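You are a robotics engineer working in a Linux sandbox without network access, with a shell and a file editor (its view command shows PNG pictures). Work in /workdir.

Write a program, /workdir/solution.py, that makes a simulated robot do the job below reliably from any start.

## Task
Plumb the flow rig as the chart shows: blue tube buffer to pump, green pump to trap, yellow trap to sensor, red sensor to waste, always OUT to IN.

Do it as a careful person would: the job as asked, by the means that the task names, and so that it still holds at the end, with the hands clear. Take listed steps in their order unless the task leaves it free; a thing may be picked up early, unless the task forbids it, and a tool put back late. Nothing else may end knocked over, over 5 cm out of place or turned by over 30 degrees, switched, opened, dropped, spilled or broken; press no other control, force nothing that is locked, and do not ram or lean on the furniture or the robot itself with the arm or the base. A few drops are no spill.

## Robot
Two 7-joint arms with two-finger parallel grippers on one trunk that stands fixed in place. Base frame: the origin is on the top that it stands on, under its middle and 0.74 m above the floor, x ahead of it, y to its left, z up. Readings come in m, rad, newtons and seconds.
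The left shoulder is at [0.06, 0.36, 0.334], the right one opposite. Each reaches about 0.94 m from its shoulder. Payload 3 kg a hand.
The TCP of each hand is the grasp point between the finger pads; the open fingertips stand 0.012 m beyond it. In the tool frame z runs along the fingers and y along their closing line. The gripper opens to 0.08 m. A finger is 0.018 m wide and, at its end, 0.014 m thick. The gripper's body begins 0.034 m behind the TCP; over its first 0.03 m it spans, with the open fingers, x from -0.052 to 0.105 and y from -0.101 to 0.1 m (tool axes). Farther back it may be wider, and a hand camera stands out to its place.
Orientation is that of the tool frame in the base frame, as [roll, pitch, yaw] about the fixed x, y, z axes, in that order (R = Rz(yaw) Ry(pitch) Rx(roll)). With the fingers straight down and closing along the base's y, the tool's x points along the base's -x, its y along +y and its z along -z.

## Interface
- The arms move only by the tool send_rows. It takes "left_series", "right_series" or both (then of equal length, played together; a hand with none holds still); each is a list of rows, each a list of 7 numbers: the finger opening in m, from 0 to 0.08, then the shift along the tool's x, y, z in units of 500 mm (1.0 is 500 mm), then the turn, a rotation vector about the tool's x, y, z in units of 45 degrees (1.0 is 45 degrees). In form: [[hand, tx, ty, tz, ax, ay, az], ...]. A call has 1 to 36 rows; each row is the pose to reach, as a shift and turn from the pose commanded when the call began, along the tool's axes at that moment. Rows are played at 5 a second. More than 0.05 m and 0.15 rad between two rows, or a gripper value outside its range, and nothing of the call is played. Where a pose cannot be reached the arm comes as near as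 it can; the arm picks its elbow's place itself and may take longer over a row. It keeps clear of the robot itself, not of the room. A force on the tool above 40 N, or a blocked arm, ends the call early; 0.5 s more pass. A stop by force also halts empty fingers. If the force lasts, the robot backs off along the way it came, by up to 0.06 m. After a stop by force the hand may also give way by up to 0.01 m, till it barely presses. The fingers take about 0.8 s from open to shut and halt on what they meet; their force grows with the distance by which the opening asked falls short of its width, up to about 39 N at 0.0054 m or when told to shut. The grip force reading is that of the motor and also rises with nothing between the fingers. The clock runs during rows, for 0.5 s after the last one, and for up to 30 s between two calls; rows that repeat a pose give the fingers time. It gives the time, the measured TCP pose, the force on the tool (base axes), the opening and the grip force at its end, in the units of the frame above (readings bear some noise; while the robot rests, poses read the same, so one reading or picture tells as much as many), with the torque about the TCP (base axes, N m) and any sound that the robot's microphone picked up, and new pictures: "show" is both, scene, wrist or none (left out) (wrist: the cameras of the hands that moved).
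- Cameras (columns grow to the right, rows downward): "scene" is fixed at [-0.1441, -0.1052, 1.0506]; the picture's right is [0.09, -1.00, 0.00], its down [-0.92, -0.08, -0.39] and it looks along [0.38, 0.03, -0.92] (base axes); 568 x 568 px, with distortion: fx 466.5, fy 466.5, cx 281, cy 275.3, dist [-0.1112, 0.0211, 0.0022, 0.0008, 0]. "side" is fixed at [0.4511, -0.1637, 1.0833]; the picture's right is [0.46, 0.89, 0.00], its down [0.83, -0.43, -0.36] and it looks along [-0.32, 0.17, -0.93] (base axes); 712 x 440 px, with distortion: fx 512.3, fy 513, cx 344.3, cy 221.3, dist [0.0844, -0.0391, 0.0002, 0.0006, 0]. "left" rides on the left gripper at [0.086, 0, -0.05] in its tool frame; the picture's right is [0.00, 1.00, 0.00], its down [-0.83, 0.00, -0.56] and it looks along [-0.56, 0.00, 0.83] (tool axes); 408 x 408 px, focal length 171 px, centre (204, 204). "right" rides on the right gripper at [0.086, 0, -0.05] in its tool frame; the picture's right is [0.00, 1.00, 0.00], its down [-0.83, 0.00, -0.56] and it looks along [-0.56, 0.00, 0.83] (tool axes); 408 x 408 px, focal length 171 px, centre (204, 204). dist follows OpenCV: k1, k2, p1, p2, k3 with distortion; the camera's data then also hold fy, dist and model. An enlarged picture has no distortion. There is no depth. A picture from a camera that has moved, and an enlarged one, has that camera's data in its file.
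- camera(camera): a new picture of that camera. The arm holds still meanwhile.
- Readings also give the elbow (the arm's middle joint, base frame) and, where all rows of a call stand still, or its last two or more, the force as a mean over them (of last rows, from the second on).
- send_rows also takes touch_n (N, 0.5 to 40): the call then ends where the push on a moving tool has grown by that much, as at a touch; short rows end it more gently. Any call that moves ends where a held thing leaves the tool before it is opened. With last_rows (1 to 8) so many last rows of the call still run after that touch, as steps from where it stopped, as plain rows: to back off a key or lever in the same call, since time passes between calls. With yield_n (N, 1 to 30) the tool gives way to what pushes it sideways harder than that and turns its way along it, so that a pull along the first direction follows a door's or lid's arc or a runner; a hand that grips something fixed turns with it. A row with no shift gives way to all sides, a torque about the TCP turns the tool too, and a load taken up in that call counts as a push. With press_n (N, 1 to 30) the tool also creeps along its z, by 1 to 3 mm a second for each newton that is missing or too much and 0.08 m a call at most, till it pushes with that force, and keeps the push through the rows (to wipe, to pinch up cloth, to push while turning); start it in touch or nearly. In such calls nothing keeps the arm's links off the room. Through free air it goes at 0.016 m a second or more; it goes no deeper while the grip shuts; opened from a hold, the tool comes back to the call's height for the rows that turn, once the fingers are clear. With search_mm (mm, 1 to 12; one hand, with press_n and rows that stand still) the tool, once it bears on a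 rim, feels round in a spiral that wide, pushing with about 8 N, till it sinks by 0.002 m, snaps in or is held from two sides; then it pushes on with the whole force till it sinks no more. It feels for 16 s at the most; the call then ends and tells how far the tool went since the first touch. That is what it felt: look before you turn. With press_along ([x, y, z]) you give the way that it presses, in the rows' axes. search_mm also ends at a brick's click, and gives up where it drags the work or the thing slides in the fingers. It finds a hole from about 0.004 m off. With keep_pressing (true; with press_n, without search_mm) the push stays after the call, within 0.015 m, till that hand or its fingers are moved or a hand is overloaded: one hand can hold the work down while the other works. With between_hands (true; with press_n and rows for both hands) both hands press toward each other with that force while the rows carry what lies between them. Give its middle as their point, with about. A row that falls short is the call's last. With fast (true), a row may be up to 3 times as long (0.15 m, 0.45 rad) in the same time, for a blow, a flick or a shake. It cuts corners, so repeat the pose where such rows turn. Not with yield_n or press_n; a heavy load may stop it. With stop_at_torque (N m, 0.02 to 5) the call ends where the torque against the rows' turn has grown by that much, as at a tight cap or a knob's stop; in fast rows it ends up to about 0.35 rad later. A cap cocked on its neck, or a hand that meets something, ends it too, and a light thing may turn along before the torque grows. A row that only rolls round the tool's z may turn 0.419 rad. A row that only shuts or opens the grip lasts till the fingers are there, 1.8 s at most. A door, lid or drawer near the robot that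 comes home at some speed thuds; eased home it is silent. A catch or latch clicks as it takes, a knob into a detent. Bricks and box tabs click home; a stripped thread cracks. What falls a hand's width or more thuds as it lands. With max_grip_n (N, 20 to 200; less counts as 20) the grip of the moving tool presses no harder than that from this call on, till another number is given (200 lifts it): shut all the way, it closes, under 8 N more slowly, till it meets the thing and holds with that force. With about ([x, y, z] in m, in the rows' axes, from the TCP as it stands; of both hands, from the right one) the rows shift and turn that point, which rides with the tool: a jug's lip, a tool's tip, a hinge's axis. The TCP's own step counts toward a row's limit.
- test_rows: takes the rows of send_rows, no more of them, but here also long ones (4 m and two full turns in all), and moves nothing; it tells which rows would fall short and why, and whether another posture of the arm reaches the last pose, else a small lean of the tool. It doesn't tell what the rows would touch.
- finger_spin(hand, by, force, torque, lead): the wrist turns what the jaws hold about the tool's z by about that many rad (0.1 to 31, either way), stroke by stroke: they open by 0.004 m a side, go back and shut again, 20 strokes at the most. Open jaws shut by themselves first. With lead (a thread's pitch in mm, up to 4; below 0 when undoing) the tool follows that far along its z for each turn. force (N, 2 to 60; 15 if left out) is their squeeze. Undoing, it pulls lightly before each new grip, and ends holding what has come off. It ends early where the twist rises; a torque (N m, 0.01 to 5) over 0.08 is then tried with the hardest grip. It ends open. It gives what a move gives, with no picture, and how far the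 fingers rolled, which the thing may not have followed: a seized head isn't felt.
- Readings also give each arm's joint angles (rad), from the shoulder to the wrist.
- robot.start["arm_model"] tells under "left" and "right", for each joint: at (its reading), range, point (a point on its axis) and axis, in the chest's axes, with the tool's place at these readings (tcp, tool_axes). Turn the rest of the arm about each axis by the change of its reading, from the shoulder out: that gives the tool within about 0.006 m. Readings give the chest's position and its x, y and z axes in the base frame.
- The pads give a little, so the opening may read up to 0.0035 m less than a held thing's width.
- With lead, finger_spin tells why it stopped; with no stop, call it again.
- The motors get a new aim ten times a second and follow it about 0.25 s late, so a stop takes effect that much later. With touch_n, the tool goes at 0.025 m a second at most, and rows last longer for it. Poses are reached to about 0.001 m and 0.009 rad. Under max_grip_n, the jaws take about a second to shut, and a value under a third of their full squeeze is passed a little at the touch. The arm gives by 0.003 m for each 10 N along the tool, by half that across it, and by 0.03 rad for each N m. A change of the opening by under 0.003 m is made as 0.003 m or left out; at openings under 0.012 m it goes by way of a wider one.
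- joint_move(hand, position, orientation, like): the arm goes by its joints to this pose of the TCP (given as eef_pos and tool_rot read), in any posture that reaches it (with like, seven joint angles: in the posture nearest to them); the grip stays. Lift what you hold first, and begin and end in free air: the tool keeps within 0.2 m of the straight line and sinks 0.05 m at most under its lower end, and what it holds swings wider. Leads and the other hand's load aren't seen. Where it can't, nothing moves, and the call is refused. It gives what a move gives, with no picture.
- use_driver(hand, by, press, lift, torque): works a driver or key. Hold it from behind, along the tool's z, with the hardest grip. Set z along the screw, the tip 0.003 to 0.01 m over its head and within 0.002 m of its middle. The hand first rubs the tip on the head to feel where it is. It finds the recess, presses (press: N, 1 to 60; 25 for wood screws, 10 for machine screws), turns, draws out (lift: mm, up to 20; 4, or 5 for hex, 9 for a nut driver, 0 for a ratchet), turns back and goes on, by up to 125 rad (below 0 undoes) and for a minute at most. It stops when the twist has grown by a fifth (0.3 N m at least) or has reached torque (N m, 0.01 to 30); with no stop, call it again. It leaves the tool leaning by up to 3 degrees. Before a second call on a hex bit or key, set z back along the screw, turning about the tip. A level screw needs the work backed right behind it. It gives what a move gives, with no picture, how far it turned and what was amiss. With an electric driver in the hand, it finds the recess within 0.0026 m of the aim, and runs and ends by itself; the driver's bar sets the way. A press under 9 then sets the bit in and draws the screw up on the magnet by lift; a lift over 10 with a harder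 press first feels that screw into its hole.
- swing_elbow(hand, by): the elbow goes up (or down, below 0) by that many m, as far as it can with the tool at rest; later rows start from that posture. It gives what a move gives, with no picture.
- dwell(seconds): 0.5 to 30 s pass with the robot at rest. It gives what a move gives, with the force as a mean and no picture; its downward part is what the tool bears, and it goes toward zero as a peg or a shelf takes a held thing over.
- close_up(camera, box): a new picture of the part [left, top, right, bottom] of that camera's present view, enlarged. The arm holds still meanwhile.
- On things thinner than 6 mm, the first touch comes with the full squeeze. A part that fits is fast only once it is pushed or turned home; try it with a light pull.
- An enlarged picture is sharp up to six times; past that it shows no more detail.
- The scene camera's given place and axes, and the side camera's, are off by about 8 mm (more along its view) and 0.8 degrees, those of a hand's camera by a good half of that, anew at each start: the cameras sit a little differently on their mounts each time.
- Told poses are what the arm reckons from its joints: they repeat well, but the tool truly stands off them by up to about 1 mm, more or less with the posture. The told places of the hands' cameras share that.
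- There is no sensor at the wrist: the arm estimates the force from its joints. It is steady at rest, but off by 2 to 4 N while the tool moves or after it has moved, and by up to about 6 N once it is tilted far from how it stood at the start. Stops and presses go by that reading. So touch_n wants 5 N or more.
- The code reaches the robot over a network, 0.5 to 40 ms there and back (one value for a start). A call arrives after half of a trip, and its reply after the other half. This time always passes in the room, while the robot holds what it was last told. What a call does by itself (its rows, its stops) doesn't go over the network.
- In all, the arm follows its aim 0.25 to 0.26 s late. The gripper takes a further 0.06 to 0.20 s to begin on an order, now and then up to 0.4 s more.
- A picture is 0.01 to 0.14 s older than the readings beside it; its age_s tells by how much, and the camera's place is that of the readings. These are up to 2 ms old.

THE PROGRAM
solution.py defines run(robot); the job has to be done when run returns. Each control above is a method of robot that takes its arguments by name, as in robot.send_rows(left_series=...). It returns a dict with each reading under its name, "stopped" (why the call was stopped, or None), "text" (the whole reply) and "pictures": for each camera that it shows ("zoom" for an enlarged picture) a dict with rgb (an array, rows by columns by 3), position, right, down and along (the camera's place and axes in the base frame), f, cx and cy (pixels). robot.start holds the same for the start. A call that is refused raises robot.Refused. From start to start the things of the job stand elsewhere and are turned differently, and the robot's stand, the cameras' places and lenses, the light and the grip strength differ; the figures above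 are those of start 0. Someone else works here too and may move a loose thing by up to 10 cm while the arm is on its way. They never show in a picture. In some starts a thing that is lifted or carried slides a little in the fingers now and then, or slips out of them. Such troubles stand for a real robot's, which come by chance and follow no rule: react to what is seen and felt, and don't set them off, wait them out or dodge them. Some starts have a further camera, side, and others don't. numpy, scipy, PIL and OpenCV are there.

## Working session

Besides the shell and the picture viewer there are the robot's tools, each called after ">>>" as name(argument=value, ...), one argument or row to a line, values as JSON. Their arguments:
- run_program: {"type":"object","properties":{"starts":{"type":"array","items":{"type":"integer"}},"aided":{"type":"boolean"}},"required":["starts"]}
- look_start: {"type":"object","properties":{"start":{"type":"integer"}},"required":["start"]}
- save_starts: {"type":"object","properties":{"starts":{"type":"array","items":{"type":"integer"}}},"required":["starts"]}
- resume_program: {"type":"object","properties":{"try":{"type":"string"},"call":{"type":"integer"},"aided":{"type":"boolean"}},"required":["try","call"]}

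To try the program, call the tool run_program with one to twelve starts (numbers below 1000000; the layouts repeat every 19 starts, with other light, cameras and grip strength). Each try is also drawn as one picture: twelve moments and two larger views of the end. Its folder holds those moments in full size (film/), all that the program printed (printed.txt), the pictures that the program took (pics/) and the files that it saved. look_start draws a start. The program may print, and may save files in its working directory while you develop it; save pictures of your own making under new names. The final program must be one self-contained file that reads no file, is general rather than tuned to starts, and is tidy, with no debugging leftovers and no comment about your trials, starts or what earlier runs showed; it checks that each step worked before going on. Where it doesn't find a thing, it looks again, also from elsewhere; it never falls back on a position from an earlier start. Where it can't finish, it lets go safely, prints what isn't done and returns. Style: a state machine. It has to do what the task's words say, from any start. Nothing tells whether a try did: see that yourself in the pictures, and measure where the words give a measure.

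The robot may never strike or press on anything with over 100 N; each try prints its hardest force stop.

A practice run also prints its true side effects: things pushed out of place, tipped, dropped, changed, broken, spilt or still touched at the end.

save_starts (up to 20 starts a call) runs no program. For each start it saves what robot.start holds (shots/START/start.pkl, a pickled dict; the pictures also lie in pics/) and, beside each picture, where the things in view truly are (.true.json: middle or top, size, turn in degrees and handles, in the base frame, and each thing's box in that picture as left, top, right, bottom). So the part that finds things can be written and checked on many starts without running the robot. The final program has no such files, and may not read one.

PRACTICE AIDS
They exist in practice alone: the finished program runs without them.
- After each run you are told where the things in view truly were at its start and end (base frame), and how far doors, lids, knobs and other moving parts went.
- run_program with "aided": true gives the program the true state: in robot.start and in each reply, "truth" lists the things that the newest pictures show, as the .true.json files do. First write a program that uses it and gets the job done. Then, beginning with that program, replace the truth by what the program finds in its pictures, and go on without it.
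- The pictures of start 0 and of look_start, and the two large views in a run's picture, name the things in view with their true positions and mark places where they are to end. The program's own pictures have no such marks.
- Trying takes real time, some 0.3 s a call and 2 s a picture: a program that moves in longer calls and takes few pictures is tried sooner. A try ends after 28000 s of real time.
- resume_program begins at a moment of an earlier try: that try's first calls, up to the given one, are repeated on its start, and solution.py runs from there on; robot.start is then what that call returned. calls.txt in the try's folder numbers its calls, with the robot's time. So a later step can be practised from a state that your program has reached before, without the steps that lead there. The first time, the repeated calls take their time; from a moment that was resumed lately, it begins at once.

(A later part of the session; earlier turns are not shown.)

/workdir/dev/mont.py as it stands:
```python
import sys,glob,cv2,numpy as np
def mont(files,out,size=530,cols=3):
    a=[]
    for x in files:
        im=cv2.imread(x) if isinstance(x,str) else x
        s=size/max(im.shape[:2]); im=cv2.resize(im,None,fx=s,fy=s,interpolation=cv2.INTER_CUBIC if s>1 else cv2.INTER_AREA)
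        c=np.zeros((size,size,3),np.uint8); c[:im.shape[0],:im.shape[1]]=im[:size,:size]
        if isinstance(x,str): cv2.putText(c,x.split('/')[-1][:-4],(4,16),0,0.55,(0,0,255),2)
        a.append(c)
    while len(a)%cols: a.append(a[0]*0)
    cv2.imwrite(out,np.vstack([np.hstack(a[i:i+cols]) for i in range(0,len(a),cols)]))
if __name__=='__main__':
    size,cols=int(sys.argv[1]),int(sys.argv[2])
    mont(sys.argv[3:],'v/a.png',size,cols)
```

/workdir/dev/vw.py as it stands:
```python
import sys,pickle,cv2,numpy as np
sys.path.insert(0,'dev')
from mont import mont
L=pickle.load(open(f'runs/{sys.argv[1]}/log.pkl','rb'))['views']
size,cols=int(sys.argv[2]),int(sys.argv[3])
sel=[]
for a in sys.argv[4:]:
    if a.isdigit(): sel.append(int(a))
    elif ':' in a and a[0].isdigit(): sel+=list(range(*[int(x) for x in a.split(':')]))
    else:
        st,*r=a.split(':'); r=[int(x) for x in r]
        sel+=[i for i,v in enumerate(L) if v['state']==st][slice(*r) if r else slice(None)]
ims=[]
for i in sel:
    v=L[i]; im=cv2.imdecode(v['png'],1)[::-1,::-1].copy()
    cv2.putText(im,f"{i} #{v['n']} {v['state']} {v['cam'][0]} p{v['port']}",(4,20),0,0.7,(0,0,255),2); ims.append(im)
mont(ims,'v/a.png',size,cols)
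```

```bash
cd /workdir && python3 dev/vw.py 028_start52 450 4 47 52 68 92 97 98 103 108; cp v/a.png v/b.png; python3 dev/vw.py 028_start49 450 4 44 49 60 66; python3 -c "
import cv2,numpy as np; cv2.imwrite('v/a.png',np.vstack([cv2.imread('v/b.png'),cv2.imread('v/a.png')]))"
```

```text
(no output)
```

View /workdir/v/a.png

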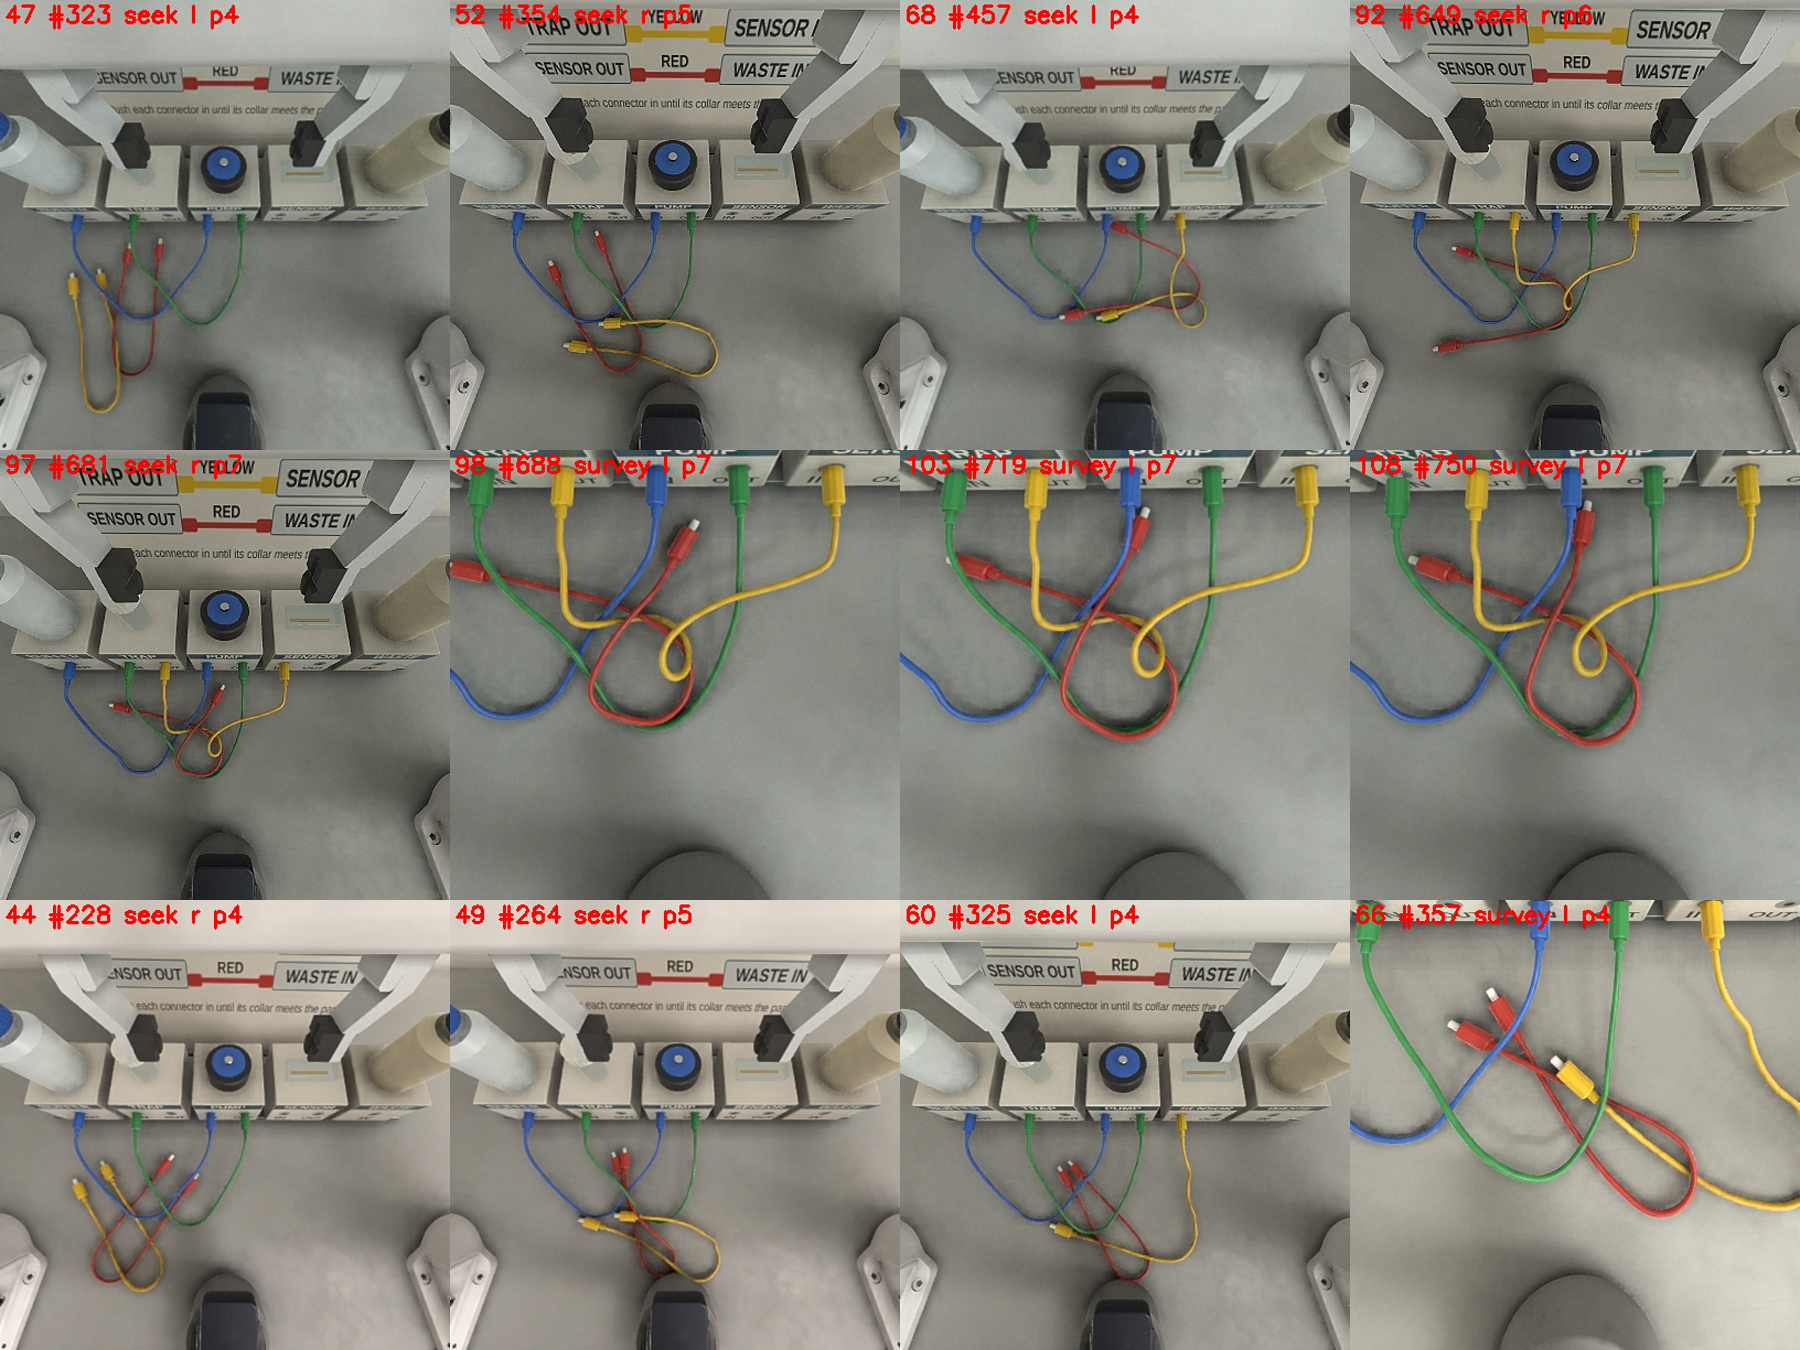

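```bash
cd /workdir && wc -l src/*.py && cat src/a_model.py src/c_plan.py
```

```text
  191 src/a_model.py
  381 src/b_see.py
  213 src/c_plan.py
  155 src/d_move.py
  644 src/e_job.py
 1584 total
"""Plumb the flow rig: join each module's OUT to the next one's IN with the tube of its colour.

The program is a state machine (class Plumber). Each hand's camera is first calibrated on the
rig's ports. Then each connector is looked for, measured from three sides, gripped by its collar
(after being laid out afresh if it lies badly), carried to its port and pressed in until it snaps.
Lengths are in metres and angles in degrees, in the base frame unless a comment says otherwise.
"""
import contextlib
import itertools
from dataclasses import dataclass, field, replace

import cv2
import numpy as np
from scipy.optimize import least_squares
from scipy.spatial.transform import Rotation

# The job: the colour of each tube, the module whose OUT it leaves and the one whose IN it enters.
JOB = (("blue", "BUFFER", "PUMP"), ("green", "PUMP", "TRAP"),
       ("yellow", "TRAP", "SENSOR"), ("red", "SENSOR", "WASTE"))

# The build of the rig. Its frame: x into the panel, y along it to the left, z up from the table.
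MODULES = ("BUFFER", "TRAP", "PUMP", "SENSOR", "WASTE")
MODULE_PITCH, MODULE_WIDTH, MODULE_DEPTH, MODULE_HEIGHT = 0.112, 0.096, 0.095, 0.085
MODULE_TOPS = {"BUFFER": (0.031, 0.19), "TRAP": (0.0185, 0.14), "PUMP": (0.031, 0.11),
               "SENSOR": (0.036, 0.098), "WASTE": (0.031, 0.19)}  # radius and height
PORT_OFFSETS = {"IN": 0.026, "OUT": -0.026}  # a module's only port is in its middle
PORT_HEIGHT, PORT_HOLE, PORT_RING = 0.047, 0.0034, 0.0082
BAND_HEIGHT = 0.0745

# A connector along its axis, from its middle: (rear, front, radius) of each part.
COLLAR, RELIEF, NOSE = (-0.013, 0.011, 0.0065), (-0.021, -0.013, 0.0035), (0.011, 0.021, 0.003)
TUBE_RADIUS, TUBE_LENGTH = 0.0023, 0.36

# Paints after white balance: hue, its tolerance, and the saturations of "none" and "all".
PAINTS = {"blue": (226, 14, 0.20, 0.48), "green": (132, 30, 0.12, 0.32),
          "yellow": (46, 18, 0.30, 0.58), "red": (0, 20, 0.26, 0.54)}

UP = np.array([0.0, 0.0, 1.0])
CIRCLE = np.array([[np.cos(turn), np.sin(turn)] for turn in np.radians(np.arange(0, 360, 12))])


def unit(vector):
    return vector / np.linalg.norm(vector, axis=-1, keepdims=True)


def wrap(angle):
    return (angle + 180.0) % 360.0 - 180.0


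def grid(*ranges):
    """All combinations of the values in the ranges, along a new last axis."""
    return np.stack(np.meshgrid(*ranges, indexing="ij"), axis=-1)


def attitude(yaw=0.0, pitch=0.0, roll=0.0):
    """The axes (as columns) of a thing that points along +x, turned left, nose up and rolled."""
    return Rotation.from_euler("ZYX", [yaw, -pitch, roll], degrees=True).as_matrix()


def tool_axes(yaw=0.0, tilt=0.0, roll=0.0):
    """Fingers down and the camera behind them; a positive tilt points the fingers forward."""
    return attitude(yaw, tilt, roll) @ np.diag([-1.0, 1.0, -1.0])


def heading_of(direction):
    return np.degrees(np.arctan2(direction[1], direction[0]))


def pitch_of(direction):
    return np.degrees(np.arcsin(np.clip(direction[2], -1.0, 1.0)))


@dataclass(frozen=True)
class Port:
    """A port of the rig and the colour that belongs in it."""
    colour: str
    module: str
    kind: str

    def __str__(self):
        return f"{self.colour} tube in {self.module} {self.kind}"

    @property
    def partner(self):
        """The port for the tube's other end."""
        return next(port for port in PORTS if port.colour == self.colour and port != self)


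PORTS = [Port(colour, module, kind) for colour, source, sink in JOB
         for module, kind in ((source, "OUT"), (sink, "IN"))]


@dataclass
class Pose:
    position: np.ndarray
    axes: np.ndarray

    def __matmul__(self, other):
        return Pose(self.place(other.position), self.axes @ other.axes)

    def place(self, points):
        return self.position + np.asarray(points) @ self.axes.T

    def inverse(self):
        return Pose(-self.position @ self.axes, self.axes.T)

    def shifted(self, shift):
        return Pose(self.position + shift, self.axes)

    def drawn_back(self, distance):
        return self.shifted(-distance * self.axes[:, 2])

    def at_height(self, z):
        return self.shifted((z - self.position[2]) * UP)

    def is_near(self, other, distance, turn):
        return (np.linalg.norm(self.position - other.position) < distance
                and np.abs(self.axes - other.axes).max() < np.radians(turn))

    def towards(self, goal, step, turn=0.12):
        """Poses on the straight way to the goal, at most step (m) and turn (rad) apart."""
        shift = goal.position - self.position
        twist = Rotation.from_matrix(self.axes.T @ goal.axes).as_rotvec()
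        count = int(max(np.linalg.norm(shift) / step, np.linalg.norm(twist) / turn)) + 1
        return [Pose(self.position + part * shift,
                     self.axes @ Rotation.from_rotvec(part * twist).as_matrix())
                for part in np.arange(1, count + 1) / count]


@dataclass
class Connector:
    centre: np.ndarray
    axis: np.ndarray  # from the tube to the nose
    quality: float = 1.0

    def at(self, along):
        return self.centre + np.multiply.outer(along, self.axis)

    def rims(self, rear, front, radius):
        """Points round the two ends of a cylinder on the connector's axis."""
        side = unit(np.cross(self.axis, UP + [1e-3, 0.0, 0.0]))
        ring = CIRCLE @ np.array([side, np.cross(self.axis, side)])
        return (self.at([rear, front])[:, None] + radius * ring).reshape(-1, 3)


class Rig:
    """Where the rig stands: the middle of its panel's foot, and its turn."""

    def __init__(self, x, y, z, yaw):
        self.pose = np.array([x, y, z, yaw])
        self.origin, self.yaw, self.axes = self.pose[:3], yaw, attitude(yaw)
        self.inward = self.axes[:, 0]

    def to_base(self, points):
        return self.origin + np.asarray(points) @ self.axes.T

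    def to_rig(self, points):
        return (np.asarray(points) - self.origin) @ self.axes

    @staticmethod
    def module_y(module):
        return MODULE_PITCH * ((len(MODULES) - 1) / 2 - MODULES.index(module))

    @classmethod
    def port_y(cls, port):
        paired = sum(other.module == port.module for other in PORTS) > 1
        return cls.module_y(port.module) + paired * PORT_OFFSETS[port.kind]

    def mouth(self, port):
        return self.to_base([0.0, self.port_y(port), PORT_HEIGHT])

    def seat(self, port):
        """A connector that is home in this port."""
        return Connector(self.mouth(port) - COLLAR[1] * self.inward, self.inward)

    def clearance(self, points, plugged):
        """The least distance of the points from the rig and from the plugged connectors."""
        half = self.module_y(MODULES[0]) + MODULE_PITCH / 2
        reach = (COLLAR[1] - RELIEF[0]) / 2
        # Upright blocks: middle x and y, half length and width, a radius round that, and height.
        blocks = [(MODULE_DEPTH / 2, 0.0, MODULE_DEPTH / 2, half, 0.0, MODULE_HEIGHT)]
        blocks += [(0.046, self.module_y(module), 0.0, 0.0, radius, height)
                   for module, (radius, height) in MODULE_TOPS.items()]
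        blocks += [(-reach, self.port_y(port), reach, COLLAR[2], 0.0, PORT_HEIGHT + COLLAR[2])
                   for port in plugged]
        blocks, local = np.array(blocks), self.to_rig(points)[:, None]
        beside = np.maximum(np.abs(local[..., :2] - blocks[:, :2]) - blocks[:, 2:4], 0.0)
        beside = np.maximum(np.linalg.norm(beside, axis=-1) - blocks[:, 4], 0.0)
        return float(np.hypot(beside, np.maximum(local[..., 2] - blocks[:, 5], 0.0)).min())


# ---------------------------------------------------------------------------------------------
# Planning grips
# ---------------------------------------------------------------------------------------------

PLUG_SPOT = -0.007  # where along a connector it is held for plugging
MOST_LEAN = 36.0
SHOULDER = np.array([0.06, 0.36, 0.334])  # the left one
HOVER = 0.04
PAD_HALF, PAD_TIP, PAD_THICKNESS = 0.009, 0.012, 0.014
WRIST_BACK = 0.21  # from the tool's point to the wrist
# Level shifts, forward and sideways, at which the fingers may come down beside a hanging tube.
SIDESTEPS = grid(0.008 * np.arange(-4, 5), 0.006 * np.arange(-5, 6), [0.0]).reshape(-1, 3)

# Points on the underside of the hand's body, its sensor box, its camera and the wrist (tool axes).
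_ACROSS = np.linspace(-0.1, 0.1, 21)
_ROUND = np.array([attitude(yaw)[:, 0] for yaw in range(0, 360, 30)])
HAND_BODY = np.concatenate([points.reshape(-1, 3) for points in (
    grid([-0.019, 0.0, 0.019], _ACROSS, [-0.034]), grid([-0.03, 0.03], _ACROSS[::2], [-0.07]),
    grid([-0.052], [-0.016, 0.0, 0.016], [-0.049, -0.086]),
    grid([0.0975], [-0.02, 0.0, 0.02], [-0.055]), grid([0.074, 0.109], [-0.02, 0.02], [-0.07]),
    0.045 * _ROUND - 0.107 * UP, 0.055 * _ROUND - 0.16 * UP, 0.075 * _ROUND - WRIST_BACK * UP)])


def hand_points(pose, opening):
    sides = np.array([-1.0, 1.0])
    faces = np.outer(sides, opening / 2 + np.array([0, PAD_THICKNESS])).ravel()
    tips = grid(PAD_HALF * sides, faces, [PAD_TIP, -0.005])
    roots = grid(0.011 * sides, sides * (opening / 2 + 0.026), [-0.03])
    return pose.place(np.concatenate([tips.reshape(-1, 3), roots.reshape(-1, 3), HAND_BODY]))


def lowest_height(axes):
    """The height of the tool's point at which the fingertips just clear the table."""
    return PAD_TIP * abs(axes[2, 2]) + PAD_HALF * abs(axes[2, 0]) + 0.0008


def trunk_gap(pose, side):
    """How much room the trunk leaves the wrist of the arm on that side, up to what is ample."""
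    x, y, _ = pose.drawn_back(WRIST_BACK).position
    return min(x + 0.6 * max(abs(side * y + 0.03) - 0.05, 0.0), 0.15)


def strain(pose, side):
    """The cost of a pose near the limits of the arm on that side; infinite well beyond them."""
    wrist, hand = (pose.drawn_back(back).position * [1, side, 1] for back in (WRIST_BACK, 0.11))
    yaw = side * heading_of(-pose.axes[:, 0])
    leeway = min(np.linalg.norm(wrist - SHOULDER) - 0.27,  # the elbow folds no further
                 np.linalg.norm((hand - SHOULDER * [1, -1, 1])[:2]) - 0.195,  # the other arm's foot
                 np.linalg.norm(hand[:2]) - 0.13,  # the trunk
                 wrist[0] + 0.4 * wrist[1] - 0.0018 * yaw - 0.02)  # the hand turns no further
    if leeway < -0.04:
        return np.inf
    return (60.0 * max(0.025 - leeway, 0.0) + 15.0 * (0.15 - trunk_gap(pose, side))
            + 0.015 * max(abs(yaw) - 35.0, 0.0))


def intrusion(points, radii, half_x, half_y, bottom):
    """How far balls at these points (tool axes) reach into a box that comes down to bottom."""
    x, y, z = np.moveaxis(points, -1, 0)
    inside = np.minimum.reduce([half_x - np.abs(x), half_y - np.abs(y), bottom - z]) + radii
    return inside.max(axis=-1, initial=0.0)


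@dataclass
class Grip:
    """A way to take hold of a connector, or of its tube at the distance -spot behind it."""
    connector: Connector
    spot: float
    point: np.ndarray
    pose: Pose
    opening: float
    held: Pose  # of the connector in the tool's frame, once the jaws have turned it into line
    cost: float = 0.0
    fit_to_plug: bool = False
    presses: int = 0
    sidestep: np.ndarray = field(default_factory=lambda: np.zeros(3))

    @property
    def crest(self):
        """The height at which the fingertips pass over what is to be gripped."""
        return self.point[2] + (COLLAR[2] if self.on_collar else RELIEF[2]) + 0.0015

    @property
    def way_in(self):
        """Poses that lead down at the sidestep, level to above the grip, and down to it."""
        rise = self.crest + lowest_height(self.pose.axes) - self.pose.position[2]
        near = self.pose.drawn_back(rise / -self.pose.axes[2, 2])
        slide = [near.shifted(self.sidestep), near] if self.sidestep.any() else []
        return [self.pose.drawn_back(HOVER).shifted(self.sidestep), *slide, self.pose]

    @property
    def on_collar(self):
        return self.spot > RELIEF[0]

    @property
    def facing(self):
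        """Whether the nose points away from the camera, as it must for plugging."""
        return self.held.axes[0, 0] < 0

    @property
    def lean(self):
        """How far the fingers point toward the nose; that keeps the hand off the rig's bottles."""
        return pitch_of(self.held.axes[:, 0])

    @property
    def by_the_rim(self):
        """Whether the collar has slid so far forward that a push would pull it from the jaws."""
        return self.held.inverse().position[0] < COLLAR[0] - 0.003

    @property
    def widths(self):
        """The least and the most that the jaws read when they hold this and nothing else."""
        return 0.009 if self.on_collar else 0.0015, 0.0135 if self.spot > -0.03 else 0.0075


def make_grip(connector, spot, point, way, yaw, tilt, lift):
    """The grip at a point where connector or tube runs along way, the hand turned by yaw."""
    axes = tool_axes(yaw, tilt)
    pose = Pose(np.r_[point[:2], max(point[2] + lift, lowest_height(axes))], axes)
    heading = yaw if abs(wrap(yaw - heading_of(way))) < 90 else yaw + 180
    lying = Pose(point, attitude(heading, pitch_of(way) if spot > RELIEF[0] else 0.0))
    skew = np.radians(wrap(heading - heading_of(way)))
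    width = 2 * COLLAR[2] if spot > RELIEF[0] - PAD_HALF else 2 * RELIEF[2]
    opening = width / np.cos(skew) + 2 * PAD_HALF * abs(np.tan(skew)) + 0.008
    held = pose.inverse() @ lying.shifted(-spot * lying.axes[:, 0])
    return Grip(connector, spot, point, pose, opening, held, 1.4 * abs(skew))


def plan_way_in(grip, cloud, rig, plugged):
    """Choose the grip's sidestep. Returns the cost of the tubes that the hand meets on its way.

    A tube that hangs well above the connector is nudged aside by the fingers' outsides."""
    points, radii = grip.pose.inverse().place(cloud[:, :3]), cloud[:, 3]
    fingers = np.array([PAD_HALF + 0.001, grip.opening / 2 + PAD_THICKNESS + 0.001, PAD_TIP])
    body = max(intrusion(points, radii, 0.02, 0.1, -0.034),
               intrusion(points - [0.092, 0.0, 0.0], radii, 0.02, 0.02, -0.055))
    lying = cloud[:, 2] < grip.crest + 0.005
    tips = intrusion(points[lying], radii[lying], *fingers)
    cost = 30 * min(body, 0.03) + 1500 * min(tips, 0.004)
    hanging = ~lying & (np.abs(points[:, :2]).max(axis=1) < 0.065)
    shifts = SIDESTEPS @ attitude(heading_of(-grip.pose.axes[:, 0])).T
    met = intrusion(points[hanging] - (shifts @ grip.pose.axes)[:, None], radii[hanging] + 0.001,
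                    *fingers)
    price = 35 + 4000 * max(rig.to_rig(grip.point)[0] + 0.075, 0.0)  # dear where tubes begin
    costs = 1200 * np.minimum(met, 0.005) + price * np.linalg.norm(shifts, axis=1)
    for index in np.argsort(costs)[:12]:
        grip.sidestep = shifts[index]
        if all(rig.clearance(hand_points(pose, grip.opening), plugged) > 0.003
               for pose in grip.way_in[:-1]):
            return cost + costs[index]
    return np.inf


def room_at_port(grip, rig, port):
    """How far the hand stays off the rig when it pushes the connector home; 0 if it can't."""
    if not grip.facing or abs(grip.spot - PLUG_SPOT) > 0.004 or grip.lean > MOST_LEAN:
        return 0.0
    home = Pose(rig.seat(port).centre, rig.axes) @ grip.held.inverse()
    return rig.clearance(home.place(HAND_BODY), ())


def arcs_to_cross(point, port, clouds, rig, plugged):
    """Over how many plugged tubes a thing lifted here is carried on its way out to the port.

    The tube behind it passes under those, so it would get wound round them."""
    count = 0
    for other in plugged:
        low, high = sorted(rig.mouth(end)[1] for end in (other, other.partner))
        if other.kind == "IN" and other.partner in plugged and not low < rig.mouth(port)[1] < high:
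            cloud = clouds[other.colour]
            abreast = cloud[np.abs(cloud[:, 1] - point[1]) < 0.01, 0]
            count += abreast.min() < point[0] if len(abreast) else low < point[1] < high
    return count


def grips_at(connector, spot, point, way, port, cloud, rig, plugged):
    """Every grip at one place that keeps the hand off the rig, with its cost."""
    manners = [(tilt, 0.007) for tilt in (-28.0, -15.0, 0.0, 13.0)]  # tilt and lift
    skews = (-45, -30, -15, 0, 15, 30, 45)
    if spot > RELIEF[0]:
        manners += [(tilt, 0.009) for tilt in (7.0, 18.0, 22.0, 26.0, 30.0)] + [(0.0, 0.0103)]
        skews = range(-40, 41, 10)
    for flip, skew, (tilt, lift) in itertools.product((0, 180), skews, manners):
        yaw = wrap(heading_of(way) + flip + skew)
        if abs(yaw) > 115:
            continue
        grip = make_grip(connector, spot, point, way, yaw, tilt, lift)
        room = rig.clearance(hand_points(grip.pose, grip.opening), plugged)
        if room < 0.003:
            continue
        spare = room_at_port(grip, rig, port) if lift < 0.01 else 0.0
        grip.fit_to_plug = spare > 0.004 and (spot == PLUG_SPOT or abs(skew) < 15)
        grip.cost += plan_way_in(grip, cloud, rig, plugged) + 0.06 * max(abs(skew) - 30, 0)
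        grip.cost += 100 * max(0.007 - room, 0) + 0.004 * abs(tilt - 13.0) + (lift > 0.01)
        grip.cost += 40 * abs(spot - PLUG_SPOT) if grip.on_collar else 2.0 - 15 * spot
        grip.cost += 60 * max(0.0075 - spare, 0.0) + 0.08 * max(grip.lean - 27.0, 0.0)
        grip.cost += 1.2 * (not grip.fit_to_plug) + 2.0 * (not grip.facing)
        yield grip


def possible_grips(connector, port, clouds, rig, plugged):
    """The grips on this connector and along its tube."""
    own = clouds[port.colour]
    others = [cloud for colour, cloud in clouds.items() if colour != port.colour]
    trace = [(-distance, point, way) for distance, point, way in trace_tube(connector, own)]
    body = [(spot, connector.at(spot), connector.axis)
            for spot in (PLUG_SPOT, -0.0105, -0.001, 0.005, -0.016, -0.021, 0.011, 0.017)]
    for spot, point, way in body[:5] + trace[::2]:
        line = np.array([place for along, place, _ in body + trace if abs(along - spot) < 0.06])
        apart = np.linalg.norm((own[:, None, :3] - line) * [1, 1, 0.3], axis=2).min(axis=1)
        cloud = np.concatenate([own[apart > 0.007], *others])
        yield from grips_at(connector, spot, point, way, port, cloud, rig, plugged)
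```

```bash
cd /workdir && cat src/d_move.py
```

```text
# ---------------------------------------------------------------------------------------------
# Moving
# ---------------------------------------------------------------------------------------------

CAMERA_PLACE = np.array([0.086, 0.0, -0.05])
CAMERA_AXES = np.array([[0.0, 1.0, 0.0], [-0.827, 0.0, -0.563], [-0.563, 0.0, 0.827]])
CAMERA_FOCAL, CAMERA_SIZE = 171.0, 408
PARK_JOINTS = [0.95, -0.26, -0.55, 1.75, -0.14, 1.62, 0.41]  # the shoulder turned out of the way
WORK_JOINTS = [1.2, -0.3, 0.0, 2.55, 0.0, 0.95, 1.1]  # the elbow on top
TRAVEL_HEIGHTS = (0.076, 0.11, 0.14, 0.18, 0.22)  # the lowest only with a tube in the hand


class Setback(Exception):
    """A step didn't work; the message says how."""


class Arm:
    """One arm with its hand and camera. side is +1 for the left arm and -1 for the right."""

    def __init__(self, robot, readings, name, side):
        self.robot, self.readings, self.name, self.side = robot, readings, name, side
        self.opening = min(readings[name + "_width"], 0.08)
        self.mount, self.white, self.rig = np.zeros(6), None, None
        self.park_pose = Pose(np.array([0.52, 0.22 * side, 0.55]), tool_axes())
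        self.ready_pose = Pose(np.array([0.25, -0.02 * side, 0.29]), tool_axes())
        self.heard, self.heard_pop = "", False

    @property
    def pose(self):
        turn = Rotation.from_euler("xyz", self.readings[self.name + "_tool_rot"])
        return Pose(np.array(self.readings[self.name + "_eef_pos"]), turn.as_matrix())

    @property
    def width(self):
        return self.readings[self.name + "_width"]

    @property
    def twisted(self):
        """Whether upper arm or forearm has crept round so far that it may run out of travel."""
        joints = self.readings[self.name + "_joint angles"]
        return abs(joints[2]) > 0.6 or abs(joints[4]) > 1.5

    @property
    def load(self):
        return np.linalg.norm(self.readings[self.name + "_contact_force"])

    def note(self, reply):
        self.readings.update(reply)
        self.heard = str(reply.get("heard", ""))
        self.heard_pop |= "pop" in self.heard
        return reply

    def series(self, poses):
        back, rows = self.pose.inverse(), []
        for pose in poses:
            local = back @ pose
            turn = Rotation.from_matrix(local.axes).as_rotvec() / (np.pi / 4)
            among_tubes = self.opening == 0.08 and pose.position[2] < 0.1  # don't spread there
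            opening = min(self.width, 0.08) if among_tubes else self.opening
            rows.append([float(value) for value in (opening, *local.position / 0.5, *turn)])
        return {self.name + "_series": rows}

    def send(self, poses, **options):
        return self.note(self.robot.send_rows(**self.series(poses), **options))

    def path(self, goals, step):
        return [pose for start, goal in zip((self.pose, *goals), goals)
                for pose in start.towards(goal, step)]

    def move(self, *goals, step=0.04):
        """Go through free air from goal to goal and come to rest at the last."""
        poses = self.path(goals, step) + [goals[-1]] * 2
        for first in range(0, len(poses), 36):
            stopped = self.send(poses[first:first + 36])["stopped"]
            if stopped:
                raise Setback(stopped)

    def haul(self, goals, limit):
        """Draw a tube slowly from goal to goal. If it catches, slacken it and return False."""
        poses, passed = self.path(goals, 0.02), [self.pose]
        while poses:
            stopped = self.send(poses[:36], touch_n=limit)["stopped"]
            count = np.argmin([self.miss(pose) for pose in poses[:36]]) + 1 if stopped else 36
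            passed += poses[:count]
            if stopped and "as much as was asked" not in stopped:
                raise Setback(stopped)
            if stopped and self.load > limit - 1.5:
                self.move(*passed[:-4:-1][1:], step=0.01)
                return False
            poses = self.path(poses[count:], 0.025)
        self.move(goals[-1])
        return True

    def raise_whole(self, height):
        """Turn the whole arm about its shoulder, till the hand is that high; the wrist rests."""
        shoulder = Pose(SHOULDER * [1, self.side, 1], np.eye(3))
        poses = [shoulder @ Pose(np.zeros(3), attitude(roll=-self.side * roll))
                 @ shoulder.inverse() @ self.pose for roll in range(0, 60, 4)]
        self.move(*[pose for pose in poses if pose.position[2] < height])

    def miss(self, goal):
        """How far the fingertips and the hand are from where they should be."""
        probes = np.array([[0.0, 0.0, 0.0], [0.0, 0.1, -0.03], [0.1, 0.0, -0.05]])
        return np.linalg.norm(self.pose.place(probes) - goal.place(probes), axis=1).max()

    def feel_to(self, *goals):
        """Go slowly from goal to goal, ending at a touch. Returns how far short the hand is."""
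        poses = self.path(goals, max(0.005, self.miss(goals[-1]) / 30)) + [goals[-1]]
        self.send(poses[:36], touch_n=7.0)
        return np.linalg.norm(self.pose.position - goals[-1].position)

    def push(self, poses, direction, force=30, **options):
        """Go through the poses while pushing firmly that way. Returns whether something snapped."""
        along = (direction @ self.pose.axes).tolist()
        self.send(poses, press_n=force, press_along=along, **options)
        return "snap" in self.heard

    def set_opening(self, opening):
        self.opening = opening
        self.send([self.pose] * 2)

    def can_reach(self, *poses):
        return "fall short" not in self.robot.test_rows(**self.series(poses))["text"]

    def swing_to(self, pose, joints):
        """Go by the joints to a pose high above the rig, into the posture nearest the given one."""
        turn = Rotation.from_matrix(pose.axes).as_euler("xyz")
        reply = self.note(self.robot.joint_move(hand=self.name, position=pose.position.tolist(),
                                                orientation=turn.tolist(), like=joints))
        if reply["stopped"] or self.miss(pose) > 0.02:
            raise Setback(reply["stopped"] or f"the {self.name} arm fell short")

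    def look(self, points=None):
        """A picture from this hand's camera, enlarged about the points if any are given."""
        if points is None:
            picture = self.note(self.robot.camera(camera=self.name))["pictures"][self.name]
        else:
            local = self.pose.inverse().place(points) - CAMERA_PLACE - self.mount[:3]
            local = local @ CAMERA_AXES.T
            pixels = CAMERA_SIZE / 2 + CAMERA_FOCAL * local[:, :2] / np.maximum(local[:, 2:], 0.02)
            pixels = np.clip(pixels, 0, CAMERA_SIZE)
            half = max(np.ptp(pixels, axis=0).max(), CAMERA_SIZE / 6) / 2
            middle = np.clip((pixels.min(0) + pixels.max(0)) / 2, half, CAMERA_SIZE - half)
            box = [int(value) for value in (*(middle - half), *(middle + half))]
            picture = self.note(self.robot.close_up(camera=self.name, box=box))["pictures"]["zoom"]
        if self.white is None:
            self.white = white_of(picture)
        return View(picture, self.pose.axes, self.mount, self.white)


def around(point, reach, height=0.0):
    """The corners of a box about a point."""
    return point + grid([-reach, reach], [-reach, reach], [-height, height]).reshape(-1, 3)
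```

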